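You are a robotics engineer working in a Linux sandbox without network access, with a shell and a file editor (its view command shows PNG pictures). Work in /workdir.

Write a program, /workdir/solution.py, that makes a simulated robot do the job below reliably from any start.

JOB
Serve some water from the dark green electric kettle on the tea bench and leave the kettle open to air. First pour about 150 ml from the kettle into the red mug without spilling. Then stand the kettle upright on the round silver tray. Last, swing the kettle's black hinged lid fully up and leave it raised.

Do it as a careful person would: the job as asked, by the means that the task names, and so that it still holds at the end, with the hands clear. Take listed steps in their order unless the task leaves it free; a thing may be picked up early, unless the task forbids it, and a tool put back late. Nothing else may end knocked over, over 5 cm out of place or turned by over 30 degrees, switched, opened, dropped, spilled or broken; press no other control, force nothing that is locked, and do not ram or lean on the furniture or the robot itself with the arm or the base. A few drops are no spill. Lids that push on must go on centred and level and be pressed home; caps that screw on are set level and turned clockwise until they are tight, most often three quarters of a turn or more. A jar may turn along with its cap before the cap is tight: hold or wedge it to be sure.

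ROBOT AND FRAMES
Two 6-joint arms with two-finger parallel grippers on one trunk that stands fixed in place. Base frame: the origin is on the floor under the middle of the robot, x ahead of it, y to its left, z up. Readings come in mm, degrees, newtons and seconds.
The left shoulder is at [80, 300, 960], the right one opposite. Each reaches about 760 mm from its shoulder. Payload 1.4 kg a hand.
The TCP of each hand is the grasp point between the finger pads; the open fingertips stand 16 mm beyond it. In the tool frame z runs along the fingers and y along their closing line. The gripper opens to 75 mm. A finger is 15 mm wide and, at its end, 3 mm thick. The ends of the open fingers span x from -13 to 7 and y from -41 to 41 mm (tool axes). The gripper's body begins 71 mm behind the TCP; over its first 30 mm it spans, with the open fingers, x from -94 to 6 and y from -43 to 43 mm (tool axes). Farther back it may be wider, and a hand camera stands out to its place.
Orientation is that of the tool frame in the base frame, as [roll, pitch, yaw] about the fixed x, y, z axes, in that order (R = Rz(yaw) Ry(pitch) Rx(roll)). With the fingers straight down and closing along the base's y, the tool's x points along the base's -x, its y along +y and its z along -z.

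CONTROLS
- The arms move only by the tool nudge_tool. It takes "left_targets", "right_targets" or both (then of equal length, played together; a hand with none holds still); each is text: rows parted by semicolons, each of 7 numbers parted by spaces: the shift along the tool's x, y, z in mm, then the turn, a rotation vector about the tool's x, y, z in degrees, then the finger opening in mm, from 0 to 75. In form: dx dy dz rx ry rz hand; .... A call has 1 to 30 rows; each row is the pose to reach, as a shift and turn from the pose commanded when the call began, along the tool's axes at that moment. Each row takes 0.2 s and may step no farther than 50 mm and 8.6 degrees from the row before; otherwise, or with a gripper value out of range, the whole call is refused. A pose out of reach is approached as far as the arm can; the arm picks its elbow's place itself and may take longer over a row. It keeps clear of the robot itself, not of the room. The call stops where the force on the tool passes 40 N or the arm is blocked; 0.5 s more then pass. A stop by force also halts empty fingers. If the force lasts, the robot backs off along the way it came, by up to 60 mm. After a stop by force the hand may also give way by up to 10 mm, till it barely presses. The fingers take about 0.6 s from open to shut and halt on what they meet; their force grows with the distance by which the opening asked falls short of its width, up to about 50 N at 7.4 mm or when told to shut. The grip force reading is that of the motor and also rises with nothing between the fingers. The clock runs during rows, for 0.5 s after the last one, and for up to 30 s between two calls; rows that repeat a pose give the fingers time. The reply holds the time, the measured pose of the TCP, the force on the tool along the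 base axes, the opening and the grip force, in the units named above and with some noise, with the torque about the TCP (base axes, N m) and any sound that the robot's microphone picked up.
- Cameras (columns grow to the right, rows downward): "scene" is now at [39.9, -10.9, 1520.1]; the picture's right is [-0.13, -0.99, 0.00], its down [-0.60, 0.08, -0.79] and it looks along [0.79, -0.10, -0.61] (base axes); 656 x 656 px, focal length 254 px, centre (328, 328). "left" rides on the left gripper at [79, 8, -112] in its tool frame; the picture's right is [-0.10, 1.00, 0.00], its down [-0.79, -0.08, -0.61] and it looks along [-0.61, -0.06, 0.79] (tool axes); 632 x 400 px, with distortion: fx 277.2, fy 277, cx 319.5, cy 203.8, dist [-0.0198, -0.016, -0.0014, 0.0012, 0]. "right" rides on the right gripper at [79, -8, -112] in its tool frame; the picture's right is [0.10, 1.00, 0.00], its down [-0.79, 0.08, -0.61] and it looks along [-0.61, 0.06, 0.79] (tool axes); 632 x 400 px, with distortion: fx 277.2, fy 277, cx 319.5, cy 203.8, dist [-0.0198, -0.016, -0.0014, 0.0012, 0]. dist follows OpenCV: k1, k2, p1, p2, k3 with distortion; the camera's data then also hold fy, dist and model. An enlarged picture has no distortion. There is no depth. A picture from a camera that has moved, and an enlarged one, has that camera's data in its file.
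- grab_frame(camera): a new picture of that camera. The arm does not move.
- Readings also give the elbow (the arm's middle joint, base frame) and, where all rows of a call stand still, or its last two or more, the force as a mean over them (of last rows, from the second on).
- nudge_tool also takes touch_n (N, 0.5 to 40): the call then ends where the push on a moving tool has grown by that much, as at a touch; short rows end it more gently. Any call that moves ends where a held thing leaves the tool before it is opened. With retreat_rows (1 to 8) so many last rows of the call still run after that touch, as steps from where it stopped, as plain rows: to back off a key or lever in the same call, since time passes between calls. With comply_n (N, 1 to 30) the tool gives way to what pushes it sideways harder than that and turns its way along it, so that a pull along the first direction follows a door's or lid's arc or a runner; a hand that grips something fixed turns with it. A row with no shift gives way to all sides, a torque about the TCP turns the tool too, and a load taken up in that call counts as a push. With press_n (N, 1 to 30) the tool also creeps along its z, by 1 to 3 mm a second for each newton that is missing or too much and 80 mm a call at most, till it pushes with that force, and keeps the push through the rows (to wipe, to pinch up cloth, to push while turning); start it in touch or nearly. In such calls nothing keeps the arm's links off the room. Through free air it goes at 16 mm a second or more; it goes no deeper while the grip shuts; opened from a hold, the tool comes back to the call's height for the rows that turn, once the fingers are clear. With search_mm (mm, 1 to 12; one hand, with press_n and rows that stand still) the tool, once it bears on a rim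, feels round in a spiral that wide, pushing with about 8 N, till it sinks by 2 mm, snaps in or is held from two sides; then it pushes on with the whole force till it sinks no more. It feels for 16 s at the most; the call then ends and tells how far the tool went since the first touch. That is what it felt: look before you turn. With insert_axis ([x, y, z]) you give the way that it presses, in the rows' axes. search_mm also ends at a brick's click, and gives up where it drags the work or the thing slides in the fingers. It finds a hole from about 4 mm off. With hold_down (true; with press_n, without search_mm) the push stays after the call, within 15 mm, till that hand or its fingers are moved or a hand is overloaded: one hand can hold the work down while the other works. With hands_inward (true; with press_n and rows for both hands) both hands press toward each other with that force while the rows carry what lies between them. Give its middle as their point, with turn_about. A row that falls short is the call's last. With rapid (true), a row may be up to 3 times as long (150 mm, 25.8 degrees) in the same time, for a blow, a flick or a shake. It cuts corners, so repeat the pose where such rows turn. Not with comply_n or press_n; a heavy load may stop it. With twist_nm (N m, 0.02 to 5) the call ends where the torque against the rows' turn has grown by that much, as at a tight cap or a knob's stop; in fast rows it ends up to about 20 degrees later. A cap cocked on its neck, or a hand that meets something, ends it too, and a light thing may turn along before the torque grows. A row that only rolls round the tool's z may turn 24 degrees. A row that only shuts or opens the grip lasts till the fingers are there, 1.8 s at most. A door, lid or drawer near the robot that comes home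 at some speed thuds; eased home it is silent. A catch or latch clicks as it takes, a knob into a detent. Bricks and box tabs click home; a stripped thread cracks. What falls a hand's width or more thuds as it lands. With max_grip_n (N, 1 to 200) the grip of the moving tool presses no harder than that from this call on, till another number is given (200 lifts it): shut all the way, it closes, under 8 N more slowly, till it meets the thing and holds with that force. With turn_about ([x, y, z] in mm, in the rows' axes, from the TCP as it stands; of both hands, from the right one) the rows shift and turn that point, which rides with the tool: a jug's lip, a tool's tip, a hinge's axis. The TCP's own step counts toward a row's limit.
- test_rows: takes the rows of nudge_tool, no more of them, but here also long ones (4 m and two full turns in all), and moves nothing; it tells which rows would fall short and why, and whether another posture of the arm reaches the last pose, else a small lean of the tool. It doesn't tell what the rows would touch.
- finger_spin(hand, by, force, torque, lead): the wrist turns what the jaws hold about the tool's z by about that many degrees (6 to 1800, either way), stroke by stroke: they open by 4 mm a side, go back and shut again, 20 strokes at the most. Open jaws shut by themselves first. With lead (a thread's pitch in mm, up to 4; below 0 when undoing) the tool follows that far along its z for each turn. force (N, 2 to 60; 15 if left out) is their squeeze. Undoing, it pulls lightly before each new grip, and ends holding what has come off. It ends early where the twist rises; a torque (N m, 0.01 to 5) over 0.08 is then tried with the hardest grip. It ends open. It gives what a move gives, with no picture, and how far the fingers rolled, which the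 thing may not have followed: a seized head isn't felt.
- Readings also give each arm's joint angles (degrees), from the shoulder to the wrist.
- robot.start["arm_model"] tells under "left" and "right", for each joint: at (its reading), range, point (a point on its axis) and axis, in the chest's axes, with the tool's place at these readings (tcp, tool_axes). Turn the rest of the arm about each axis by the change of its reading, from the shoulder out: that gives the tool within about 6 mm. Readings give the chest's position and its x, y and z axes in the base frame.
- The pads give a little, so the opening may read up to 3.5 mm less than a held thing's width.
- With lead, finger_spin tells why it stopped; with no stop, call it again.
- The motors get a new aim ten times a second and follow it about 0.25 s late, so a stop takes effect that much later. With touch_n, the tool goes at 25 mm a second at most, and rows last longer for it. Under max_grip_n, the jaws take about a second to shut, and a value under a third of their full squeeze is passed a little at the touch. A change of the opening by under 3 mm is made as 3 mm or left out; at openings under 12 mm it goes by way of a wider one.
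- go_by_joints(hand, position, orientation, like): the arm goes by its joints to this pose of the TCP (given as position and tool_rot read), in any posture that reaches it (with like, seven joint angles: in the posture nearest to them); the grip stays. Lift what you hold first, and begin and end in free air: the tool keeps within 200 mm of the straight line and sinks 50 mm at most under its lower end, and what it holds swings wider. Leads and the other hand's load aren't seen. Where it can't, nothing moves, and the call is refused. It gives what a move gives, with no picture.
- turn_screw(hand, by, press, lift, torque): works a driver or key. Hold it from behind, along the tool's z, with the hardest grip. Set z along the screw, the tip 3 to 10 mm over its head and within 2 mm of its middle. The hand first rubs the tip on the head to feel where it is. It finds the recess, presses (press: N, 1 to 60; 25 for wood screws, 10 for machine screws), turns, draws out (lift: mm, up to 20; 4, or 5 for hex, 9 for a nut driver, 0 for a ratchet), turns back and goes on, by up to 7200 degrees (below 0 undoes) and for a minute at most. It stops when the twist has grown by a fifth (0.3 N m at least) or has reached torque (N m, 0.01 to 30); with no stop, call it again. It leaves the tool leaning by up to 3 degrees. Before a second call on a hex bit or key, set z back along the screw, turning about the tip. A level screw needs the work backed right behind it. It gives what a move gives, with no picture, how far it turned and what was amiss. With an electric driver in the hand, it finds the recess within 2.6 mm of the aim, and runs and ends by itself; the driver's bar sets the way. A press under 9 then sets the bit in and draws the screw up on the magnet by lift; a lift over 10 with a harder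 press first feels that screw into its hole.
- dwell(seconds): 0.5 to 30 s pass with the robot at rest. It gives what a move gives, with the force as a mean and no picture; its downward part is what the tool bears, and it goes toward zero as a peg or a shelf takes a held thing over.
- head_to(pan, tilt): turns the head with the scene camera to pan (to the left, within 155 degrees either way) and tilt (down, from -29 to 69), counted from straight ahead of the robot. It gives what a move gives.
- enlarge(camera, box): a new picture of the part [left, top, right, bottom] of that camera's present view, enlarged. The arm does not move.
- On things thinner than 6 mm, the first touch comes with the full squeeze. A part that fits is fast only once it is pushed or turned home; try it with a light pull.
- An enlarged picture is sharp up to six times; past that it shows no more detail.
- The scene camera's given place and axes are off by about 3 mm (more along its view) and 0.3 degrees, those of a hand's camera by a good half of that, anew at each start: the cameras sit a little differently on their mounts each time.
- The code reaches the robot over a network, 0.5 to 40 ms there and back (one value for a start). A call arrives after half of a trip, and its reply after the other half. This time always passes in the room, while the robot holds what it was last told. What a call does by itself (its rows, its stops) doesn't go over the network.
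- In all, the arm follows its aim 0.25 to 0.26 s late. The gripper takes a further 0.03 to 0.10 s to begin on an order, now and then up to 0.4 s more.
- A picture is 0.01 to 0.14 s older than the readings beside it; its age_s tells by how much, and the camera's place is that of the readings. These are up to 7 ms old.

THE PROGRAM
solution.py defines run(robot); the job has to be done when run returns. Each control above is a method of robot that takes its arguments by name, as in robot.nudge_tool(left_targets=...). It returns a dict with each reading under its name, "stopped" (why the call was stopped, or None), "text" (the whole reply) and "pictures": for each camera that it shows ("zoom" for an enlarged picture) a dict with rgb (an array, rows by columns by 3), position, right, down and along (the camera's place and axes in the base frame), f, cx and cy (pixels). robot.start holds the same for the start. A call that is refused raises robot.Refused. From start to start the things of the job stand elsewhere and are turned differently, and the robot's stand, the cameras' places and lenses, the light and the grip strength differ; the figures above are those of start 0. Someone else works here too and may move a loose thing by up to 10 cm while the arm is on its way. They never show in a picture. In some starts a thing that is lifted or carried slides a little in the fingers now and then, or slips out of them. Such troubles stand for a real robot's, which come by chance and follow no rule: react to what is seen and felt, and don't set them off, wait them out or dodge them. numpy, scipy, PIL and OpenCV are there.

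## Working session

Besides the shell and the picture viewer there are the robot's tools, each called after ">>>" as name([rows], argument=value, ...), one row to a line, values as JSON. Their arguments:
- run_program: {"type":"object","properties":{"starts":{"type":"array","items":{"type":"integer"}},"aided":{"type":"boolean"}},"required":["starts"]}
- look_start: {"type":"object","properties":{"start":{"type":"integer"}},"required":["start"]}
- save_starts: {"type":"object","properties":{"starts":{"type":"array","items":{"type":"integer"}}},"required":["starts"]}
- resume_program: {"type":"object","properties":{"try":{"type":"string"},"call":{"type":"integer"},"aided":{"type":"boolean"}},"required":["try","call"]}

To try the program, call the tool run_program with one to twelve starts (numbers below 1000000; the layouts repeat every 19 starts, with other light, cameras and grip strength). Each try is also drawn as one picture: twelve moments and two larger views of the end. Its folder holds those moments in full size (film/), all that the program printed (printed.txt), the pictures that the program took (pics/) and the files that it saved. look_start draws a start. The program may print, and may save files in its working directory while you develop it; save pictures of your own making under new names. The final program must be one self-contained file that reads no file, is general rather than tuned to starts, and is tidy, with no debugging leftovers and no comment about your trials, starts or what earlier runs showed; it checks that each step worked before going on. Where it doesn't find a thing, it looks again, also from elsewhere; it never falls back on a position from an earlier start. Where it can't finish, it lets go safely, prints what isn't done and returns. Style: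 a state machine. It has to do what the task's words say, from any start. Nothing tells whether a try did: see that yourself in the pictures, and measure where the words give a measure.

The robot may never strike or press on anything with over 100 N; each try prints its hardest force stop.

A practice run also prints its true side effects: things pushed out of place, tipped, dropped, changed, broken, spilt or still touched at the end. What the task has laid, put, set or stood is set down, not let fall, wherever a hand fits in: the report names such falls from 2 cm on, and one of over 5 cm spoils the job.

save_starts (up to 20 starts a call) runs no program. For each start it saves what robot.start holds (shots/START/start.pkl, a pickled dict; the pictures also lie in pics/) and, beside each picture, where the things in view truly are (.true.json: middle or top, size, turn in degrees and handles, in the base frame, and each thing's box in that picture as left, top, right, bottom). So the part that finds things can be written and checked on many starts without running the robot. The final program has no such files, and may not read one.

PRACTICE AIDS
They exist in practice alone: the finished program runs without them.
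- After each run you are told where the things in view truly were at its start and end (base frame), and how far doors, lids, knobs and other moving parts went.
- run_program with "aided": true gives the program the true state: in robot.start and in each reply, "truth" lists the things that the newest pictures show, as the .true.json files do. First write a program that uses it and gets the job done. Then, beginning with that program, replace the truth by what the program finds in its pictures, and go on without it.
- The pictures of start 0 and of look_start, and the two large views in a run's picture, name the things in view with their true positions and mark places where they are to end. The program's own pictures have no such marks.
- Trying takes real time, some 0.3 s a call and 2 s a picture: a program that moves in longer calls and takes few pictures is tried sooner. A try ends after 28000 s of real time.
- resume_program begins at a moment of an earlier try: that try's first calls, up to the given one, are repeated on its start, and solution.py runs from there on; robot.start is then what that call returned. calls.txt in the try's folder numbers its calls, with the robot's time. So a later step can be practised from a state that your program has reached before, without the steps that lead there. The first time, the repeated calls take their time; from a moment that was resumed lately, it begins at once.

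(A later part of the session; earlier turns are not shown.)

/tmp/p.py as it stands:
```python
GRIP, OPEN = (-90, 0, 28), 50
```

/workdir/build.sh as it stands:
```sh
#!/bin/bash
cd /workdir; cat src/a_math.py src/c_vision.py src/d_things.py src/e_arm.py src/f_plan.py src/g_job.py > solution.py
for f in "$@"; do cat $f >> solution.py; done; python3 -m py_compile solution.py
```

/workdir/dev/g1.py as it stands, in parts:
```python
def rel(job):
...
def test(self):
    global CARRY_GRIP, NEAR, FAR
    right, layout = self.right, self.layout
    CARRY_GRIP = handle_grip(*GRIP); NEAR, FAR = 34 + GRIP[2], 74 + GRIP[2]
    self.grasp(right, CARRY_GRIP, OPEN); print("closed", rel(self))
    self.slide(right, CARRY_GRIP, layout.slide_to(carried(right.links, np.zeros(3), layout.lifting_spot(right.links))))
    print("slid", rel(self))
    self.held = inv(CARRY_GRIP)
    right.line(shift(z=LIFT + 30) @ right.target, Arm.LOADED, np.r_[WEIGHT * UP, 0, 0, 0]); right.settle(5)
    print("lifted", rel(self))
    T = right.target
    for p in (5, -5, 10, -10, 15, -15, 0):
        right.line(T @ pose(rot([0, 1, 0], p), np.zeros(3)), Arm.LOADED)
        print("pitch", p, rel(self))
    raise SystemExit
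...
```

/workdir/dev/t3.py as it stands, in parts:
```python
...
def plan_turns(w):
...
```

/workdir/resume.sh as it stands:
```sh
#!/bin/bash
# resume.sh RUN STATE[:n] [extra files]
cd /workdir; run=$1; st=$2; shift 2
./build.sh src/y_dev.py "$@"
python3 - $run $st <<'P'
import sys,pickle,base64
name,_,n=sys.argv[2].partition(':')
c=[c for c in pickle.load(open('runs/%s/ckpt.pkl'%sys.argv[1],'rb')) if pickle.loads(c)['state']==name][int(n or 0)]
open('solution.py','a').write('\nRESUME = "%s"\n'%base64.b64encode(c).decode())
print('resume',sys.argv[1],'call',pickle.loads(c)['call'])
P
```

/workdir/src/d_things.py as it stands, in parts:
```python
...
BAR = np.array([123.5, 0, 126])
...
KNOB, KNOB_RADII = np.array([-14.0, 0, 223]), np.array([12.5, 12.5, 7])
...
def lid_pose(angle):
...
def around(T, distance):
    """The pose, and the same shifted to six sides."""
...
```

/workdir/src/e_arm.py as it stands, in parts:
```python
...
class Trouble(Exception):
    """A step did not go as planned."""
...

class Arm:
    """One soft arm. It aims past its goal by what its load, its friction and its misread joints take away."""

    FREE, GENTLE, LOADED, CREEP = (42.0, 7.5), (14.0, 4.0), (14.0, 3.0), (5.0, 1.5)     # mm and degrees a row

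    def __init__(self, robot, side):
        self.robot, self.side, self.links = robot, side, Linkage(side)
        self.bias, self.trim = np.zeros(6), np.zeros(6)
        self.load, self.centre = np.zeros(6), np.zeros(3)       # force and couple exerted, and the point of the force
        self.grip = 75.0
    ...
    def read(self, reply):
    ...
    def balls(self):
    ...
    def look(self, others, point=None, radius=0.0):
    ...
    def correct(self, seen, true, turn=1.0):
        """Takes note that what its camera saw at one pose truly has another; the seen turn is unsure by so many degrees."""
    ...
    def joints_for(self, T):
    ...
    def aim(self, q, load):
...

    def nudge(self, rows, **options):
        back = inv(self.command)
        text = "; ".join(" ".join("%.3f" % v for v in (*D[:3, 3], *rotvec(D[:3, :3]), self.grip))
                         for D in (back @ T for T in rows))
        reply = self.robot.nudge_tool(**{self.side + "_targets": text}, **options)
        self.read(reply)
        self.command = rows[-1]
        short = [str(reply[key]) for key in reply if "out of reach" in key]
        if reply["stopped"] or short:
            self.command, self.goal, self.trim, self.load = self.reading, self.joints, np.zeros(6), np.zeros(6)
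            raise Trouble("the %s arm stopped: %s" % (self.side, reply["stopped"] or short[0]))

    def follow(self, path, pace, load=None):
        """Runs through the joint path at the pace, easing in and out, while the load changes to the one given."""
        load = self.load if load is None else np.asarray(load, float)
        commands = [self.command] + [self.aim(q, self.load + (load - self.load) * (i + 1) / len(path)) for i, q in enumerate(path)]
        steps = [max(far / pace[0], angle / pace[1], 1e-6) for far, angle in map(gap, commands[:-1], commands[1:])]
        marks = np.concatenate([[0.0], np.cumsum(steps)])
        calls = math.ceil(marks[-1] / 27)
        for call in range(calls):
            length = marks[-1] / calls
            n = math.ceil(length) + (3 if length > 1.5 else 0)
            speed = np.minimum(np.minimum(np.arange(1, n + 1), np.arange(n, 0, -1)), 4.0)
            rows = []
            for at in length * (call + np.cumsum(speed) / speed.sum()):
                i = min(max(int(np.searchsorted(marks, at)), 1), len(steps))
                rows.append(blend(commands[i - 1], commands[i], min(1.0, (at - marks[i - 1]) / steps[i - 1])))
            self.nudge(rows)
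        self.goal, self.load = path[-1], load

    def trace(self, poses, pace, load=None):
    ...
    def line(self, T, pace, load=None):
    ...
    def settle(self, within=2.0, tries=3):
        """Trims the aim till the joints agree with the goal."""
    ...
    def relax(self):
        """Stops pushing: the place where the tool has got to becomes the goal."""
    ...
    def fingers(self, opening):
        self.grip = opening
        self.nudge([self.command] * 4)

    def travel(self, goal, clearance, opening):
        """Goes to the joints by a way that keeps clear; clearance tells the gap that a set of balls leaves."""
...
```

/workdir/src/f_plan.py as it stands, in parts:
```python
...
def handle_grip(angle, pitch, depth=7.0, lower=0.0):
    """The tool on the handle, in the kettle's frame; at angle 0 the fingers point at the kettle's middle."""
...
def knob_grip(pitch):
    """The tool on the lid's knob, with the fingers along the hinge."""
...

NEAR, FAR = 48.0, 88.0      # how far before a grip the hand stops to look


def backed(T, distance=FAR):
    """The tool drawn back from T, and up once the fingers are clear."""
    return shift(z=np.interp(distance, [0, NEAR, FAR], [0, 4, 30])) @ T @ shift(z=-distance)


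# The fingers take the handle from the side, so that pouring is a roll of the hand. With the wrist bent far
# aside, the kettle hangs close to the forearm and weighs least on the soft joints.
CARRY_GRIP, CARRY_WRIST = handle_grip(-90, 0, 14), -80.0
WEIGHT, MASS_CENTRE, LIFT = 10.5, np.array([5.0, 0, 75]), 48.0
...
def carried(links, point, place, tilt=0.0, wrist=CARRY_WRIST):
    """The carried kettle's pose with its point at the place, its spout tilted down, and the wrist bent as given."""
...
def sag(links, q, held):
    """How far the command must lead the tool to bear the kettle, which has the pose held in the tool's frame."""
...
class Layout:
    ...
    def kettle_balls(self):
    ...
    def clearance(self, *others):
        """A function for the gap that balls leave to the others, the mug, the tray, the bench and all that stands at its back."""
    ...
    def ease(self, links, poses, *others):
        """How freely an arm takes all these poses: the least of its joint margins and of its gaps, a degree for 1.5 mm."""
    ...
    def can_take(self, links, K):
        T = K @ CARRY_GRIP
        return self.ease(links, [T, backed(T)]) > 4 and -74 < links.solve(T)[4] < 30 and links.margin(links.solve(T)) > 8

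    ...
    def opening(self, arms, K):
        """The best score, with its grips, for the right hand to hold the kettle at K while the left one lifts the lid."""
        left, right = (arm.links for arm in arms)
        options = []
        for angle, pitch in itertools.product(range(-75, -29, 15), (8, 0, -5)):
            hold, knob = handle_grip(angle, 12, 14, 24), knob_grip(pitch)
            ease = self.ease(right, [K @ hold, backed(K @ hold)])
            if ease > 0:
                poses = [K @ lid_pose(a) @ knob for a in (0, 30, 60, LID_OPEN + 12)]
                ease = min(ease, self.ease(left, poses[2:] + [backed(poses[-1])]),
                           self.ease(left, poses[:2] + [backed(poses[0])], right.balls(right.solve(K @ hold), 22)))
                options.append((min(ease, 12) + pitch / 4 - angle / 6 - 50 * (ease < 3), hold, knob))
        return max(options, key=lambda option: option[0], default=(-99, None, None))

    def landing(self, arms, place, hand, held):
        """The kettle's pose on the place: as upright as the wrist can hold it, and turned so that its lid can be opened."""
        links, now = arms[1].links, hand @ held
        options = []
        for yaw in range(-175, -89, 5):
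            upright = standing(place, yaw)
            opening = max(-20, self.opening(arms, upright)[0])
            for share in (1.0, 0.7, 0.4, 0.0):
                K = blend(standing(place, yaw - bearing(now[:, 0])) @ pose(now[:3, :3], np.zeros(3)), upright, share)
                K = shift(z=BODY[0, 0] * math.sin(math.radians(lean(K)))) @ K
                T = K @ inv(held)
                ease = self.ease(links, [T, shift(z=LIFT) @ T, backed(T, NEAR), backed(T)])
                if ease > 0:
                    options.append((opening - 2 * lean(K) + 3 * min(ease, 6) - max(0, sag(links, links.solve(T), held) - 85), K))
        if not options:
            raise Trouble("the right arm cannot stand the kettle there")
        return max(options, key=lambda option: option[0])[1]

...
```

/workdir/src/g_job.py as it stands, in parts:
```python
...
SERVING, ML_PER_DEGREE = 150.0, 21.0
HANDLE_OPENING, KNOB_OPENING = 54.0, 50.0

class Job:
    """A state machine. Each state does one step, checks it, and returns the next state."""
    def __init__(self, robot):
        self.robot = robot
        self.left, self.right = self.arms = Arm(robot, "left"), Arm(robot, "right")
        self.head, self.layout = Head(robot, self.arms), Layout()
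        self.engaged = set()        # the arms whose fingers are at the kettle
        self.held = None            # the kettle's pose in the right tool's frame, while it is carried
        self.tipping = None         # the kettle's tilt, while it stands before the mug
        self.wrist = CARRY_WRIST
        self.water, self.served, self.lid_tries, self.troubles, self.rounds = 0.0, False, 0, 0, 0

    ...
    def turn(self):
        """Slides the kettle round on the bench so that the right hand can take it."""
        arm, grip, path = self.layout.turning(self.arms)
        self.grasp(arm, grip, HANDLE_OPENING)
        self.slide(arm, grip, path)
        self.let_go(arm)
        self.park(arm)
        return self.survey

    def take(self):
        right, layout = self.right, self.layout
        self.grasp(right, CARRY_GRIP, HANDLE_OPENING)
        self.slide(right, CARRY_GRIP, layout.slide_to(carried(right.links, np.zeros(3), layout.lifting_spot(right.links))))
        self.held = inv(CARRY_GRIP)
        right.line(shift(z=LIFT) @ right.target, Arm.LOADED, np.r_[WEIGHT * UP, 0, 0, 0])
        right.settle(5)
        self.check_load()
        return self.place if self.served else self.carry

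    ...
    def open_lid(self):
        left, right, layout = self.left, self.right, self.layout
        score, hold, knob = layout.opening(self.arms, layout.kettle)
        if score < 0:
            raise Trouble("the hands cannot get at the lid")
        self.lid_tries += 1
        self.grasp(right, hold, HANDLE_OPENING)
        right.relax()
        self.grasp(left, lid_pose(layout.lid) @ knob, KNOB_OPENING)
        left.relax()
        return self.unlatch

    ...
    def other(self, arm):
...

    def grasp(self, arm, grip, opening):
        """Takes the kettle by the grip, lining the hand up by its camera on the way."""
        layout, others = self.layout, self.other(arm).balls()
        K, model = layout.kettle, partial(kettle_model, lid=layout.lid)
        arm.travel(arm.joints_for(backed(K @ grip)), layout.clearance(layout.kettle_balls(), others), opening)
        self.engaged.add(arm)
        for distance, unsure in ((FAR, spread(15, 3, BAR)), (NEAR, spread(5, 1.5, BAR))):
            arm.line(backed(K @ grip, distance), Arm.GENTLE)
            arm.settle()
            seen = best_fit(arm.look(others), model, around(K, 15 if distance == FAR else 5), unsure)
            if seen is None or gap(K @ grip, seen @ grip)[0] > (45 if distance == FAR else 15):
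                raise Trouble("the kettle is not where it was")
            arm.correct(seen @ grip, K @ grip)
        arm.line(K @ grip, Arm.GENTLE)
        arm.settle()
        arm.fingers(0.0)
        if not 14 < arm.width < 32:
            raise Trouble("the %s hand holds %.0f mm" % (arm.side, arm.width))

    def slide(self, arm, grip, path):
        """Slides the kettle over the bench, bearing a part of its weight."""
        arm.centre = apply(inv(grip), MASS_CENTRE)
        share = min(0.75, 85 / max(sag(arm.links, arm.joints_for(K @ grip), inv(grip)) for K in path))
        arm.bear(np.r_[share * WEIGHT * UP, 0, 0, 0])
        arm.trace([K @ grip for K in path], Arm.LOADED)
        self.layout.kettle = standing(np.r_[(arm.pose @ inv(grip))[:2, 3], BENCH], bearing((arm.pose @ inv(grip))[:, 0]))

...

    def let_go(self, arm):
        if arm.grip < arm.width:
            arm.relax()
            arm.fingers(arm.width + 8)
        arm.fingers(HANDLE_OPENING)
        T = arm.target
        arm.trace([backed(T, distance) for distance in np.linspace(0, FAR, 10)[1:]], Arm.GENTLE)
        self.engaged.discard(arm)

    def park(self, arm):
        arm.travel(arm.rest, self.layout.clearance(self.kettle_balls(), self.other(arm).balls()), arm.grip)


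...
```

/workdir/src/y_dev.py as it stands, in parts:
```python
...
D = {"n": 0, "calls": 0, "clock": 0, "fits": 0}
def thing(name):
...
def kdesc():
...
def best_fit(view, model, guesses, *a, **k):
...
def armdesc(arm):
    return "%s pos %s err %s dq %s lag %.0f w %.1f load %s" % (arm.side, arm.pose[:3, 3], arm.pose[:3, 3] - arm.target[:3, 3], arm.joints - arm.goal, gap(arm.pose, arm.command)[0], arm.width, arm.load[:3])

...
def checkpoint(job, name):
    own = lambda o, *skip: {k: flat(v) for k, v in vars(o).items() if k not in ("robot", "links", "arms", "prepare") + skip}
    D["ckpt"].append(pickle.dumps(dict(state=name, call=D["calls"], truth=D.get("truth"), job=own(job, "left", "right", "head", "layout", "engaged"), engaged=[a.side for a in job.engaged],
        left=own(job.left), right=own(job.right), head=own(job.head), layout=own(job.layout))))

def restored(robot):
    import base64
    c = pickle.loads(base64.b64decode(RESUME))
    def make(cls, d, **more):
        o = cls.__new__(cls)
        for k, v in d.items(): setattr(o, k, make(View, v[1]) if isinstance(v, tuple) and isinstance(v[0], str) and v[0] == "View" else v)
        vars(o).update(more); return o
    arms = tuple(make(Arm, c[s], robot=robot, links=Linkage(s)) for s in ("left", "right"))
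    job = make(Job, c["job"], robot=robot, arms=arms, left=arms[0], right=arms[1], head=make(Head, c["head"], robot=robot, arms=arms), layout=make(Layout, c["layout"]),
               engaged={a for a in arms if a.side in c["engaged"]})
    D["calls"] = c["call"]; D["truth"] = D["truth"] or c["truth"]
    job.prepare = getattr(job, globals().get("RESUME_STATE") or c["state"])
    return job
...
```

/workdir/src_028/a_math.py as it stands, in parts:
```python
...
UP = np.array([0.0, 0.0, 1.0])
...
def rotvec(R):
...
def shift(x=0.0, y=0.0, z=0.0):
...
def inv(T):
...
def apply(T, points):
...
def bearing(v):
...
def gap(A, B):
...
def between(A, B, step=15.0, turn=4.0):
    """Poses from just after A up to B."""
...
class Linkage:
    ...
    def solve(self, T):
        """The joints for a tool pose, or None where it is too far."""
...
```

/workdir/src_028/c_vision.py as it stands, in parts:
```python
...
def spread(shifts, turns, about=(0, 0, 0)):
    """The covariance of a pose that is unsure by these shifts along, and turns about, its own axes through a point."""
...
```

```bash
cd /workdir && python3 - <<'E'
s=open('dev/g1.py').read()
a=s.index('    CARRY_GRIP = handle_grip(*GRIP)'); b=s.index('    self.slide(')
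s=s[:a]+'''    self.grasp(right, handle_grip(GRIP[0], GRIP[1], 12, GRIP[3]), 52); right.relax(); right.fingers(30)
    CARRY_GRIP = handle_grip(*GRIP)
    right.line(right.target @ shift(z=GRIP[2] - 12), Arm.GENTLE); right.settle(); right.fingers(0); right.relax()
    print("closed", rel(self))
'''+s[b:]
open('dev/g1.py','w').write(s)
s=open('src/g_job.py').read()
s=s.replace("min(0.75, 85 / max(","min(0.75, 70 / max(")
open('src/g_job.py','w').write(s)
s=open('src/y_dev.py').read()
s=s.replace("gap(arm.pose, arm.command)[0]","gap(arm.reading, arm.command)[0]")
open('src/y_dev.py','w').write(s)
E
echo 'GRIP = (-90, 0, 34, 0)' > /tmp/p.py; ./resume.sh 029_start0 take dev/g1.py /tmp/p.py; for r in 2 6 16; do ./lg 029_start$r WATER | tail -7 | cut -c1-80; grep " mv right" runs/029_start$r/log.txt | sed -E 's/.*lag ([0-9]+).*/\1/' | tr '\n' ' '; echo; done
```

```text
resume 029_start0 call 31
 85 124.3 WATER tilt 86.0 [0. 54.6] lean 82.6 spout [-14.3 3.2 128. ] err [-6.2 
 88 128.9 WATER tilt 88.0 [0. 58.5] lean 84.4 spout [-14.1 4. 126.7] err [-6.7 -
 91 133.5 WATER tilt 90.0 [64.5 64.5] lean 86.9 spout [-15.6 4.1 126.5] err [-7.
 94 138.2 WATER tilt 92.0 [99.3 99.3] lean 88.8 spout [-13.4 2.5 128.4] err [-5.
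 97 142.2 WATER tilt 93.8 [133.4 133.4] lean 90.5 spout [-13.2 4. 125.5] err [-5
 100 146.0 WATER tilt 94.4 [142.6 142.6] lean 91.1 spout [-13.7 4. 125.4] err [-
 103 149.8 WATER tilt 94.7 [149.3 149.3] lean 91.2 spout [-13.2 6. 131.4] err [-
2 4 4 4 4 17 17 20 19 65 45 97 97 97 46 45 47 46 45 44 40 42 45 42 39 42 41 40 40 41 38 38 39 39 38 38 34 34 34 32 42 53 54 62 60 9 9 8 7 7 8 2 5 5 5 20 20 19 21 20 
 88 126.8 WATER tilt 88.0 [0. 19.5] lean 84.8 spout [-11.5 4. 128.6] err [-2.8 -
 91 131.4 WATER tilt 90.0 [53.5 53.5] lean 87.2 spout [-15.4 5.1 126.4] err [-3.
 94 136.0 WATER tilt 92.0 [103.9 103.9] lean 89.7 spout [-14.5 4.6 125.6] err [-
 97 140.0 WATER tilt 93.6 [130.1 130.1] lean 91.4 spout [-13.8 3.7 126.8] err [-
 100 143.9 WATER tilt 94.4 [138.7 138.7] lean 91.6 spout [-12.2 3.4 127.6] err [
 103 147.7 WATER tilt 94.8 [142.8 142.8] lean 91.9 spout [-12.1 3.2 128.4] err [
 106 151.5 WATER tilt 95.1 [150.3 150.3] lean 92.1 spout [-12.5 2.8 128.6] err [
2 2 4 4 3 5 5 4 3 83 57 95 97 97 36 32 32 35 35 33 38 36 34 33 33 36 34 36 36 36 36 35 34 37 36 35 35 34 32 31 30 32 56 57 69 70 69 10 7 11 8 9 7 8 7 7 6 4 6 6 9 9 9 8 
 92 137.4 WATER tilt 86.0 [0. 19.5] lean 82.2 spout [-11.9 2.9 129.1] err [-3.9 
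 95 142.0 WATER tilt 88.0 [0. 19.5] lean 84.3 spout [-12.8 3.1 127.6] err [-4.1 
 98 146.7 WATER tilt 90.0 [36.4 36.4] lean 86.1 spout [-11.1 2.8 130.2] err [-4.
 101 151.3 WATER tilt 92.0 [83.4 83.4] lean 88.2 spout [-11.3 3.4 129.2] err [-3
 104 155.9 WATER tilt 94.0 [103.5 103.5] lean 90.0 spout [-8.9 4.5 129.6] err [-
 107 160.0 WATER tilt 95.7 [142.3 142.3] lean 92.3 spout [-14.1 3.2 128.6] err [
 110 163.8 WATER tilt 96.0 [153.7 153.7] lean 92.4 spout [-11.8 4.4 130.5] err [
1 4 3 4 4 16 17 18 17 73 45 87 84 40 40 41 39 38 40 42 42 40 38 38 38 38 38 36 36 36 36 36 35 35 33 35 33 32 31 30 29 35 53 55 63 62 12 12 12 9 11 9 9 11 11 12 14 14 14 16 16 15 
```

>>> resume_program(try="029_start0", call=31, aided=true)

```text
start 0: the program ran to its end; ended at 91 s after 29 calls; force stops 0; side effects: kettle is still touched; picture: runs/032_start0/film.png
truly, at the start (base frame, mm): kettle middle [564.0, 151.0, 1018.0], turned -174.0 degrees; mug middle [613.0, -351.0, 969.0], turned 30.0 degrees; serving tray top [531.0, -153.0, 922.0], turned 94.0 degrees; kettle lid middle [592.0, 153.0, 1119.0], turned to -0.0 degrees (shut 0.0, open 82.0); kettle switch middle [531.0, 245.0, 942.0], turned to -0.0 degrees (shut 0.0, open 14.0); serving tray middle [531.0, -153.0, 930.0], turned 94.0 degrees; tokens drawer middle [628.0, -430.0, 764.0], slid to 0.0 (shut 0.0, open 336.0); spoons drawer middle [628.0, 21.0, 764.0], slid to 0.0 (shut 0.0, open 336.0)
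truly, at the end (base frame, mm): kettle middle [495.0, 46.0, 1128.0], turned -114.0 degrees; mug middle [613.0, -351.0, 969.0], turned 30.0 degrees; kettle lid middle [528.0, 55.0, 1227.0], turned to -0.0 degrees (shut 0.0, open 82.0); kettle switch middle [384.0, 72.0, 1077.0], turned to -0.0 degrees (shut 0.0, open 14.0); serving tray middle [531.0, -153.0, 930.0], turned 94.0 degrees; spoons drawer middle [628.0, 21.0, 764.0], slid to 0.0 (shut 0.0, open 336.0)
truly, parts that move: kettle lid turns from 0 (shut) to 82 (open) degrees: -0 at the start, -0 to -0 on the way, -0 at the end; kettle switch turns from 0 (shut) to 14 (open) degrees: -0 at the start, -0 to -0 on the way, -0 at the end; tokens drawer slides from 0 (shut) to 336 (open) mm: 0 at the start, 0 to 0 on the way, 0 at the end; spoons drawer slides from 0 (shut) to 336 (open) mm: 0 at the start, 0 to 0 on the way, 0 at the end; coffee plate dial turns from 0 (shut) to 160 (open) degrees: 0 at the start, 0 to 0 on the way, 0 at the end
closed rel [1.8 3.5 5.8] bar [-0.5 14.7  9.1] w 21.1 F 50 lean 0.1 z 920
slid rel [1.4 1.7 7.4] bar [ 2.9 16.2 11.4] w 20.8 F 50 lean 1.0 z 921
lifted rel [1.4 1.1 7.6] bar [ 3.5 13.9 10.2] w 20.8 F 50 lean 1.4 z 1008
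pitch 5 rel [1.2 1.3 8.1] bar [ 5.6 10.3  9.2] w 20.8 F 50 lean 3.5 z 1019
pitch -5 rel [-2.8  1.3 10.2] bar [ 1.1 16.7  8.4] w 21.1 F 50 lean 4.7 z 1034
pitch 10 rel [-2.7  1.2 10.2] bar [ 8.7 11.   6. ] w 21.1 F 50 lean 12.1 z 1035
pitch -10 rel [-2.9  1.4 10.4] bar [-0.4 16.8  8.4] w 21.1 F 50 lean 6.0 z 1010
pitch 15 rel [-0.4  1.3  6.6] bar [10.3 10.3  5. ] w 21.3 F 50 lean 15.1 z 1035
Trouble in test: a pose is out of the right arm's reach
```

```bash
cd /workdir && cat > dev/g3.py <<'E'

def test(self):
    left, right, layout = self.left, self.right, self.layout
    K = layout.kettle
    knob = inv(K) @ left.pose
    left.centre, right.centre = apply(inv(knob), KNOB), np.zeros(3)
    T0 = left.pose
    def st(): 
        D_ = inv(K) @ left.pose
        return "%s | knob moved %s roll %.0f w %.1f lag %.0f Rw %.1f" % (kdesc()[6:], apply(D_, left.centre) - KNOB, rotvec((D_ @ inv(knob))[:3, :3])[1], left.width, gap(left.reading, left.command)[0], right.width)
    for F in (4, 6, 8, 10, 12, 14, 16):
        q = left.joints_for(K @ lid_pose(8) @ knob); q2 = left.joints_for(K @ lid_pose(16) @ knob)
        peak = left.aim(q, np.r_[F * UP, 0, 0, 0]); end = left.aim(q2, np.r_[3 * UP, 0, 0, 0])
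        rows = between(left.command, peak, 22, 5) + [peak] * 3 + between(peak, end, 30, 6) + [end]
        left.nudge(rows); left.goal, left.load = q2, np.r_[3 * UP, 0, 0, 0]
        print(F, len(rows), st(), D["reply"].get("heard"))
        if thing("kettle lid")["now"] > 3: break
    raise SystemExit
Job.test = test; RESUME_STATE = "test"
E
./resume.sh 029_start2 unlatch dev/g3.py
```

```text
resume 029_start2 call 149
```

>>> resume_program(try="029_start2", call=149, aided=true)

```text
start 2: the program ran to its end; ended at 241 s after 7 calls; force stops 0; side effects: kettle lid is still touched; kettle is still touched; picture: runs/033_start2/film.png
truly, at the start (base frame, mm): kettle middle [568.0, 227.0, 1018.0], turned -88.0 degrees; mug middle [620.0, -337.0, 969.0], turned -106.0 degrees; serving tray top [572.0, -102.0, 922.0], turned 88.0 degrees; kettle lid middle [568.0, 255.0, 1119.0], turned to -0.0 degrees (shut 0.0, open 82.0); kettle switch middle [472.0, 200.0, 942.0], turned to -0.0 degrees (shut 0.0, open 14.0); serving tray middle [572.0, -102.0, 930.0], turned 88.0 degrees; tokens drawer middle [628.0, -330.0, 764.0], slid to 0.0 (shut 0.0, open 336.0); spoons drawer middle [628.0, 121.0, 764.0], slid to 0.0 (shut 0.0, open 336.0)
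truly, at the end (base frame, mm): kettle middle [543.0, -125.0, 1025.0], turned -129.0 degrees; mug middle [620.0, -337.0, 969.0], turned -106.0 degrees; serving tray top [572.0, -102.0, 922.0], turned 88.0 degrees; kettle lid middle [555.0, -109.0, 1128.0], turned to 0.1 degrees (shut 0.0, open 82.0); kettle switch middle [458.0, -79.0, 946.0], turned to 0.0 degrees (shut 0.0, open 14.0); serving tray middle [572.0, -102.0, 930.0], turned 88.0 degrees; tokens drawer middle [628.0, -330.0, 764.0], slid to 0.0 (shut 0.0, open 336.0); tea glass middle [760.0, -380.0, 966.0], turned 150.0 degrees; coffee pot middle [849.0, -139.0, 972.0], turned -80.0 degrees; coffee pot middle [848.0, -265.0, 978.0], turned -85.0 degrees; spoons drawer middle [628.0, 121.0, 764.0], slid to 0.0 (shut 0.0, open 336.0)
truly, parts that move: kettle lid turns from 0 (shut) to 82 (open) degrees: -0 at the start, -0 to 0.1 on the way, 0.1 at the end; kettle switch turns from 0 (shut) to 14 (open) degrees: -0 at the start, -0 to -0 on the way, 0 at the end; tokens drawer slides from 0 (shut) to 336 (open) mm: 0 at the start, 0 to 0 on the way, 0 at the end; spoons drawer slides from 0 (shut) to 336 (open) mm: 0 at the start, 0 to 0 on the way, 0 at the end; coffee plate dial turns from 0 (shut) to 160 (open) degrees: 0 at the start, 0 to 0 on the way, 0 at the end
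4 9 [569.  -96.4 929.9] yaw -130 lean 4.7 lid 0.1 | knob moved [2.7 0.7 4.3] roll 15 w 21.6 lag 55 Rw 22.0 None
6 9 [568.1 -97.4 928.9] yaw -130 lean 4.1 lid 0.1 | knob moved [1.7 0.4 4.3] roll 15 w 21.6 lag 55 Rw 22.0 None
8 10 [567.6 -96.3 929.4] yaw -130 lean 4.4 lid 0.1 | knob moved [ 3.3 -0.4  4.8] roll 15 w 21.6 lag 55 Rw 22.0 None
10 11 [567.4 -99.7 928.7] yaw -130 lean 3.8 lid 0.1 | knob moved [ 3.3 -1.3  4.9] roll 14 w 21.6 lag 55 Rw 22.0 None
12 14 [ 567.7 -100.3  928.8] yaw -130 lean 4.0 lid 0.1 | knob moved [ 3.9 -1.9  5.3] roll 15 w 21.6 lag 54 Rw 22.0 None
14 16 [567.8 -97.8 929.4] yaw -129 lean 4.5 lid 0.1 | knob moved [ 4.5 -3.8  7.2] roll 15 w 21.6 lag 52 Rw 22.0 None
16 18 [568.1 -97.1 930. ] yaw -129 lean 4.8 lid 0.1 | knob moved [ 5.4 -3.8  9.3] roll 14 w 21.6 lag 50 Rw 22.0 None
```

```bash
cd /workdir && python3 - <<'E'
s=open('src/e_arm.py').read()
a=s.index('    def nudge('); b=s.index('    def follow(')
s=s[:a]+'''    def targets(self, rows):
        steps = [inv(self.command) @ T for T in rows]
        return "; ".join(" ".join("%.3f" % v for v in (*D[:3, 3], *rotvec(D[:3, :3]), self.grip)) for D in steps)

'''+s[b:]
s=s.replace("            self.nudge(rows)\n","            nudge(self.robot, {self: rows})\n").replace("        self.nudge([self.command] * 4)","        nudge(self.robot, {self: [self.command] * 4})")
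s=s.replace('''class Arm:
''','''def nudge(robot, plans, **options):
    """Plays each arm's rows of commanded poses."""
    reply = robot.nudge_tool(**{arm.side + "_targets": arm.targets(rows) for arm, rows in plans.items()}, **options)
    stop = reply["stopped"] or next((str(reply[key]) for key in reply if "out of reach" in key), None)
    for arm, rows in plans.items():
        arm.read(reply)
        arm.command = rows[-1]
        if stop:
            arm.command, arm.goal, arm.trim, arm.load = arm.reading, arm.joints, np.zeros(6), np.zeros(6)
    if stop:
        raise Trouble(stop)


class Arm:
''')
open('src/e_arm.py','w').write(s)

s=open('src/f_plan.py').read()
s=s.replace('''NEAR, FAR = 48.0, 88.0      # how far before a grip the hand stops to look


def backed(T, distance=FAR):
    """The tool drawn back from T, and up once the fingers are clear."""
    return shift(z=np.interp(distance, [0, NEAR, FAR], [0, 4, 30])) @ T @ shift(z=-distance)
''','''NEAR, FAR = 48.0, 88.0      # how far before a grip the hand stops to look
SINK = 22.0                 # how much farther the narrowed fingers go for a deep hold on the handle


def backed(T, distance=FAR, sink=0.0):
    """The tool drawn back from T, and up once the fingers are clear."""
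    return shift(z=np.interp(distance, [0, NEAR, FAR], [0, 4, 30])) @ T @ shift(z=-distance - sink)
''')
s=s.replace("handle_grip(-90, 0, 14), -80.0","handle_grip(-90, 0, 12 + SINK), -80.0")
s=s.replace("self.ease(links, [T, backed(T)]) > 4","self.ease(links, [T, backed(T, FAR, SINK)]) > 4")
s=s.replace("handle_grip(angle, 12, 14, 24), knob_grip(pitch)","handle_grip(angle, 12, 12 + SINK, 20), knob_grip(pitch)")
s=s.replace("[K @ hold, backed(K @ hold)]","[K @ hold, backed(K @ hold, FAR, SINK)]")
s=s.replace("backed(T, NEAR), backed(T)])","backed(T, NEAR, SINK), backed(T, FAR, SINK)])")
open('src/f_plan.py','w').write(s)

s=open('src/g_job.py').read()
a=s.index('    def grasp('); b=s.index('    def slide(')
s=s[:a]+'''    def grasp(self, arm, grip, sink=0.0):
        """Takes the kettle by the grip, lining the hand up by its camera on the way."""
        layout, others = self.layout, self.other(arm).balls()
        K, model = layout.kettle, partial(kettle_model, lid=layout.lid)
        arm.travel(arm.joints_for(backed(K @ grip, FAR, sink)), layout.clearance(layout.kettle_balls(), others), OPENING)
        self.engaged[arm] = sink
        for distance, scatter, limit in ((FAR, 15, 45), (NEAR, 5, 15)):
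            arm.line(backed(K @ grip, distance, sink), Arm.GENTLE)
            arm.settle()
            seen = best_fit(arm.look(others), model, around(K, scatter), spread(scatter, 1 + scatter / 8, BAR))
            if seen is None or gap(K @ grip, seen @ grip)[0] > limit:
                raise Trouble("the kettle is not where it was")
            arm.correct(seen @ grip, K @ grip)
        arm.line(backed(K @ grip, 0, sink), Arm.GENTLE)
        arm.settle()
        if sink:
            arm.fingers(31.0)
            arm.line(K @ grip, Arm.GENTLE)
            arm.settle(3, 1)
        arm.fingers(0.0)
        if not 14 < arm.width < 32:
            raise Trouble("the %s hand holds %.0f mm" % (arm.side, arm.width))
        arm.relax()

'''+s[b:]
a=s.index('    def let_go('); b=s.index('    def park(')
s=s[:a]+'''    def let_go(self, arm):
        if arm.grip < arm.width:
            arm.relax()
        arm.fingers(max(arm.grip, 36.0))
        T, sink = arm.target, self.engaged.pop(arm)
        arm.trace([backed(T, distance, sink) for distance in np.linspace(0, FAR, 10)], Arm.GENTLE)

'''+s[b:]
s=s.replace("HANDLE_OPENING, KNOB_OPENING = 54.0, 50.0","OPENING = 52.0")
s=s.replace("self.grasp(arm, grip, HANDLE_OPENING)","self.grasp(arm, grip)").replace("self.grasp(right, CARRY_GRIP, HANDLE_OPENING)","self.grasp(right, CARRY_GRIP, SINK)")
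s=s.replace('''        self.grasp(right, hold, HANDLE_OPENING)
        right.relax()
        self.grasp(left, lid_pose(layout.lid) @ knob, KNOB_OPENING)
        left.relax()
''','''        self.grasp(right, hold, SINK)
        self.grasp(left, lid_pose(layout.lid) @ knob)
''')
s=s.replace("self.engaged = set()        # the arms whose fingers are at the kettle","self.engaged = {}           # the arms whose fingers are at the kettle, and how deep")
open('src/g_job.py','w').write(s)

s=open('src/y_dev.py').read()
s=s.replace("engaged=[a.side for a in job.engaged]","engaged={a.side: d for a, d in job.engaged.items()}").replace('engaged={a for a in arms if a.side in c["engaged"]}','engaged={a: dict(c["engaged"])[a.side] for a in arms if a.side in c["engaged"]}')
open('src/y_dev.py','w').write(s)
E
cat > dev/g3.py <<'E'

def unlatch(self):
    checkpoint(self, "unlatch")
    left, right, layout = self.left, self.right, self.layout
    K = layout.kettle; x, y = K[:3, 0], K[:3, 1]
    knob = inv(K) @ left.pose
    left.centre, right.centre = apply(inv(knob), KNOB), np.array([0, 0, -34.0])
    def st(): 
        D_ = inv(K) @ left.pose
        return "%s | knob moved %s roll %.0f w %.1f lag %.0f Rw %.1f" % (kdesc()[6:], apply(D_, left.centre) - KNOB, rotvec((D_ @ inv(knob))[:3, :3])[1], left.width, gap(left.reading, left.command)[0], right.width)
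    print(st(), D["reply"]["left_finger_force"])
    def loads(F):
        down, across = max(0, F - 4), F / 4
        couple = max(0, 0.014 * F + 0.35 + 0.1235 * down - 0.117 * across - 0.2)
        return np.r_[F * UP - across * x, 0.5 * y], np.r_[-down * UP + across * x, -couple * y]
    now = 0
    for F in (8, 10, 12, 14, 16, 18, 20):
        forces = np.r_[np.linspace(now, F, 10)[1:], [F] * 6, np.linspace(F, 3, 8)[1:], 3]
        nudge(self.robot, {arm: [arm.aim(arm.goal, loads(f)[i]) for f in forces] for i, arm in enumerate(self.arms)})
        now = 3
        print(F, st(), D["reply"].get("heard"))
        if thing("kettle lid")["now"] > 3: break
    raise SystemExit
Job.unlatch = unlatch
E
./resume.sh 029_start2 open_lid dev/g3.py
```

```text
resume 029_start2 call 126
```

>>> resume_program(try="029_start2", call=126, aided=true)

```text
start 2: the program ran to its end; ended at 260 s after 34 calls; force stops 0; side effects: kettle lid is still touched; kettle is still touched; picture: runs/034_start2/film.png
truly, at the start (base frame, mm): kettle middle [568.0, 227.0, 1018.0], turned -88.0 degrees; mug middle [620.0, -337.0, 969.0], turned -106.0 degrees; serving tray top [572.0, -102.0, 922.0], turned 88.0 degrees; kettle lid middle [568.0, 255.0, 1119.0], turned to -0.0 degrees (shut 0.0, open 82.0); kettle switch middle [472.0, 200.0, 942.0], turned to -0.0 degrees (shut 0.0, open 14.0); serving tray middle [572.0, -102.0, 930.0], turned 88.0 degrees; tokens drawer middle [628.0, -330.0, 764.0], slid to 0.0 (shut 0.0, open 336.0); spoons drawer middle [628.0, 121.0, 764.0], slid to 0.0 (shut 0.0, open 336.0)
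truly, at the end (base frame, mm): kettle middle [551.0, -125.0, 1022.0], turned -131.0 degrees; mug middle [620.0, -337.0, 969.0], turned -106.0 degrees; serving tray top [572.0, -102.0, 922.0], turned 88.0 degrees; kettle lid middle [563.0, -112.0, 1156.0], turned to 35.1 degrees (shut 0.0, open 82.0); serving tray middle [572.0, -102.0, 930.0], turned 88.0 degrees; kettle switch middle [463.0, -79.0, 946.0], turned to 0.0 degrees (shut 0.0, open 14.0); tokens drawer middle [628.0, -330.0, 764.0], slid to 0.0 (shut 0.0, open 336.0); tea glass middle [760.0, -380.0, 966.0], turned 150.0 degrees; coffee pot middle [848.0, -265.0, 978.0], turned -85.0 degrees; coffee pot middle [849.0, -139.0, 972.0], turned -80.0 degrees; spoons drawer middle [628.0, 121.0, 764.0], slid to 0.0 (shut 0.0, open 336.0); steel jug middle [893.0, -406.0, 980.0], turned -160.0 degrees
truly, parts that move: kettle lid turns from 0 (shut) to 82 (open) degrees: -0 at the start, -0 to 35.1 on the way, 35.1 at the end; kettle switch turns from 0 (shut) to 14 (open) degrees: -0 at the start, -0 to -0 on the way, 0 at the end; tokens drawer slides from 0 (shut) to 336 (open) mm: 0 at the start, 0 to 0 on the way, 0 at the end; spoons drawer slides from 0 (shut) to 336 (open) mm: 0 at the start, 0 to 0 on the way, 0 at the end; coffee plate dial turns from 0 (shut) to 160 (open) degrees: 0 at the start, 0 to 0 on the way, 0 at the end
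[ 570.2 -102.6  924.4] yaw -131 lean 0.3 lid 0.0 | knob moved [0. 0. 0.] roll 0 w 22.7 lag 0 Rw 19.8 54.0
8 [ 570.6 -102.7  924.7] yaw -131 lean 0.7 lid 0.0 | knob moved [-3.1  0.2  3.3] roll 1 w 22.7 lag 38 Rw 19.8 None
10 [ 571.  -102.7  925.4] yaw -131 lean 1.1 lid 0.0 | knob moved [-1.6  0.8  2.6] roll 2 w 22.7 lag 38 Rw 19.8 None
12 [ 570.9 -102.5  925.3] yaw -131 lean 1.2 lid 0.0 | knob moved [-1.9  0.4  3.5] roll 2 w 22.7 lag 39 Rw 19.8 None
14 [ 570.9 -103.   925.3] yaw -131 lean 1.1 lid 0.0 | knob moved [-1.8  0.7  3.1] roll 2 w 22.7 lag 38 Rw 19.8 None
16 [ 571.  -103.2  925.4] yaw -131 lean 1.0 lid 0.1 | knob moved [-1.9  0.5  3.1] roll 2 w 22.7 lag 39 Rw 19.8 None
18 [ 571.  -103.2  925.4] yaw -131 lean 1.0 lid 0.1 | knob moved [-1.1  0.8  2.9] roll 2 w 22.7 lag 39 Rw 19.8 None
20 [ 570.6 -103.2  924. ] yaw -131 lean 0.1 lid 35.1 | knob moved [19.4 -0.5 45.6] roll 2 w 20.5 lag 29 Rw 19.8 None
```

```bash
cd /workdir && awk '/== open_lid/{f=1} f' runs/028_start1/log.txt | grep -E "mv left|==|heard|fingers.*left" | sed -E 's/ +/ /g; s/pos \[[^]]*\]//; s/dq \[[^]]*\]//; s/trueK \[[^]]*\]//; s/err \[[^]]*\]//' | awk 'NR>10' | cut -c1-110
```

```text
 144 225.5 mv left    lag 21 w 50.0 load [0. 0. 0.]  yaw -128 lean 0.1 lid -0.0
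 145 227.1 fingers 0.0 left    lag 23 w 21.8 load [0. 0. 0.]  yaw -128 lean 0.1 lid -0.0
 146 227.8 mv left    lag 18 w 21.8 load [0. 0. 0.]  yaw -128 lean 0.1 lid -0.0
 148 232.0 mv left    lag 20 w 21.8 load [0. 0. 2.]  yaw -127 lean 0.2 lid 0.1
 149 234.6 mv left    lag 46 w 21.4 load [0. 0. 4.]  yaw -127 lean 0.7 lid 0.1
 150 237.1 mv left    lag 73 w 21.4 load [0. 0. 6.]  yaw -127 lean 1.3 lid 0.1
 151 238.8 mv left    lag 75 w 21.1 load [0. 0. 6.]  yaw -127 lean 2.6 lid 0.2
 152 240.6 mv left    lag 71 w 21.1 load [0. 0. 6.]  yaw -127 lean 3.0 lid 7.3
 153 245.1 mv left    lag 12 w 21.1 load [0. 0. 0.]  yaw -127 lean 3.0 lid 3.7
 155 256.9 mv left    lag 34 w 21.1 load [0. 0. 0.]  yaw -126 lean 3.2 lid 71.6
 156 257.9 mv left    lag 45 w 21.1 load [0. 0. 0.]  yaw -125 lean 3.6 lid 72.7
 157 259.7 mv left    lag 19 w 21.1 load [0. 0. 0.]  yaw -125 lean 3.7 lid 72.8
 158 261.2 fingers 29.1 left    lag 17 w 29.2 load [0. 0. 0.]  yaw -125 lean 3.8 lid 2.9
 159 262.7 fingers 54.0 left    lag 18 w 54.1 load [0. 0. 0.]  yaw -125 lean 3.7 lid 2.9
 160 265.2 mv left    lag 12 w 54.1 load [0. 0. 0.]  yaw -125 lean 3.7 lid 2.9
 161 270.4 mv left    lag 6 w 54.1 load [0. 0. 0.] 
 166 282.4 == survey  yaw -127 lean 0.2 lid 2.9
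 171 283.4 == open_lid  yaw -127 lean 0.2 lid 2.9
 182 302.6 mv left    lag 17 w 50.3 load [0. 0. 0.] 
 183 303.3 mv left    lag 17 w 50.3 load [0. 0. 0.]  yaw -128 lean 0.1 lid 2.9
 184 304.0 mv left    lag 16 w 50.3 load [0. 0. 0.]  yaw -128 lean 0.1 lid 2.9
 186 306.1 mv left    lag 21 w 50.3 load [0. 0. 0.]  yaw -128 lean 0.1 lid 2.9
 188 308.1 mv left    lag 26 w 50.3 load [0. 0. 0.]  yaw -128 lean 0.1 lid 2.9
 189 308.8 mv left    lag 26 w 50.3 load [0. 0. 0.]  yaw -128 lean 0.1 lid 2.9
 190 310.4 fingers 0.0 left    lag 28 w 22.1 load [0. 0. 0.]  yaw -128 lean 0.1 lid 2.9
 191 311.1 mv left    lag 22 w 22.1 load [0. 0. 0.]  yaw -128 lean 0.1 lid 2.9
 193 315.3 mv left    lag 19 w 22.1 load [0. 0. 2.]  yaw -128 lean 0.1 lid 4.3
 194 317.8 mv left    lag 36 w 21.8 load [0. 0. 4.]  yaw -128 lean 0.0 lid 9.2
 195 320.4 mv left    lag 58 w 21.8 load [0. 0. 6.]  yaw -128 lean 0.2 lid 14.4
 196 324.5 mv left    lag 23 w 21.8 load [0. 0. 0.]  yaw -128 lean 0.1 lid 17.9
 198 336.3 mv left    lag 36 w 21.8 load [0. 0. 0.]  yaw -128 lean 1.0 lid 82.0
 199 337.1 mv left    lag 43 w 21.8 load [0. 0. 0.]  yaw -128 lean 1.4 lid 82.0
 200 338.6 mv left    lag 26 w 21.8 load [0. 0. 0.]  yaw -128 lean 1.4 lid 82.0
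 201 340.1 fingers 29.8 left    lag 26 w 29.9 load [0. 0. 0.]  yaw -128 lean 1.4 lid 82.0
 202 341.6 fingers 54.0 left    lag 26 w 54.1 load [0. 0. 0.]  yaw -128 lean 1.4 lid 81.9
 203 344.2 mv left    lag 19 w 54.1 load [0. 0. 0.]  yaw -128 lean 1.4 lid 81.9
 204 349.3 mv left    lag 6 w 54.1 load [0. 0. 0.] 
 209 361.3 == survey  yaw -128 lean 0.1 lid 81.8
```

```bash
cd /workdir && cat > dev/t12.py <<'E'
__name__='x'
exec(open('/workdir/dev/t3.py').read())
H=inv(CARRY_GRIP)
def sg(T):
    q=RL.solve(T); return -1 if q is None else round(sag(RL,q,H))
for s in range(19):
    w=layout(s); o=plan_turns(w)
    T=carried(RL,np.zeros(3),w.tray+LIFT*UP)@CARRY_GRIP
    K=w.landing(arms,w.tray+4*UP,T,H)
    print(s,o,'|| tray',sg(T),'land',round(bearing(K[:,0])),'wr',round(RL.solve(K@CARRY_GRIP)[4]),sg(K@CARRY_GRIP))
E
python3 dev/t12.py; for r in 029_start2 029_start6 029_start16 032_start0; do grep -E "load \[ 0\. +0\. +(10.5|9\.[01])" runs/$r/log.txt | sed -E 's/ +/ /g; s/dq \[[^]]*\]//; s/trueK.*//' | (head -2; echo ..; tail -3); done
```

```text
0  l(-75,24)->[533.  84.] -103 | take wr -55 spot [533.  84.] sag 82 ease 8 || tray 68 land -125 wr -58 93
1  | take wr -44 spot [440. 158.] sag 80 ease 7 || tray 74 land -120 wr -62 94
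2  | take wr -46 spot [537. 126.] sag 87 ease 7 || tray 75 land -125 wr -62 95
3  l(-60,24)->[534. 216.] -95 | take wr -55 spot [534. 216.] sag 97 ease 7 || tray 85 land -125 wr -71 96
4  l(45,24)->[478. 147.] 153 r(30,12)->[447. 139.] -120 r(-15,12)->[437. 139.] -92 | take wr -55 spot [437. 139.] sag 77 ease 7 || tray 74 land -120 wr -62 94
5  r(0,24)->[435. 135.] -92 | take wr -55 spot [435. 135.] sag 77 ease 8 || tray 67 land -120 wr -63 86
6  | take wr -52 spot [390. 208.] sag 81 ease 7 || tray 72 land -115 wr -66 87
7  l(-45,12)->[536. 158.] -107 | take wr -67 spot [536. 148.] sag 89 ease 7 || tray 87 land -130 wr -69 100
8  r(45,12)->[451. 188.] -143 l(-90,12)->[441. 128.] -93 | take wr -56 spot [441. 128.] sag 76 ease 8 || tray 66 land -120 wr -62 86
9  l(60,24)->[441. 218.] 143 r(60,12)->[441. 218.] -148 r(-15,24)->[441. 218.] -88 | take wr -56 spot [441. 218.] sag 87 ease 7 || tray 66 land -105 wr -57 91
10  r(0,24)->[491. 102.] -99 | take wr -55 spot [491. 102.] sag 79 ease 7 || tray 78 land -130 wr -67 93
11  | take wr -40 spot [460. 108.] sag 76 ease 7 || tray 72 land -125 wr -63 91
12  l(-60,12)->[537.  74.] -104 | take wr -55 spot [537.  74.] sag 81 ease 8 || tray 78 land -135 wr -68 91
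13  | take wr -44 spot [440. 118.] sag 75 ease 7 || tray 61 land -110 wr -49 93
14  | take wr -65 spot [385. 166.] sag 76 ease 8 || tray 62 land -110 wr -56 88
15  r(0,12)->[442. 144.] -92 | take wr -56 spot [442. 144.] sag 78 ease 7 || tray 74 land -120 wr -62 94
16  | take wr -44 spot [440. 158.] sag 80 ease 7 || tray 74 land -120 wr -62 94
17  r(30,12)->[411. 184.] -127 r(-30,12)->[391. 164.] -87 | take wr -56 spot [391. 164.] sag 76 ease 7 || tray 69 land -115 wr -59 92
18  l(-30,24)->[545. 217.] -122 r(-30,12)->[535. 217.] -95 | take wr -55 spot [535. 217.] sag 97 ease 7 || tray 83 land -120 wr -64 101
 21 33.9 mv right pos [ 497.8 13.9 1075.4] err [ 4.3 3.4 -18.6]  lag 97 w 22.0 load [ 0. 0. 10.5] 
 22 34.6 mv right pos [ 494.8 9.3 1088.4] err [ 1.3 -1.3 -5.6]  lag 97 w 22.0 load [ 0. 0. 10.5] 
..
 21 32.3 mv right pos [ 386.1 82.9 1082.7] err [ 4.5 2.6 -11.3]  lag 95 w 21.4 load [ 0. 0. 10.5] 
 22 33.0 mv right pos [ 383.2 81.2 1088. ] err [ 1.6 1. -6. ]  lag 97 w 21.4 load [ 0. 0. 10.5] 
..
 21 33.1 mv right pos [ 415. 27.3 1082.3] err [ 3.1 0.2 -11.7]  lag 87 w 21.6 load [ 0. 0. 10.5] 
 22 33.9 mv right pos [ 414. 25.3 1094. ] err [ 2.1 -1.8 0. ]  lag 84 w 21.6 load [ 0. 0. 10.5] 
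..
 53 77.5 mv right pos [ 494.4 -44.6 1111.6] err [ 2.9 1.1 -11.9]  lag 95 w 20.8 load [ 0. 0. 10.5] 
 54 78.3 mv right pos [ 492.6 -45.5 1118. ] err [ 1.1 0.1 -5.5]  lag 97 w 20.8 load [ 0. 0. 10.5] 
..
```

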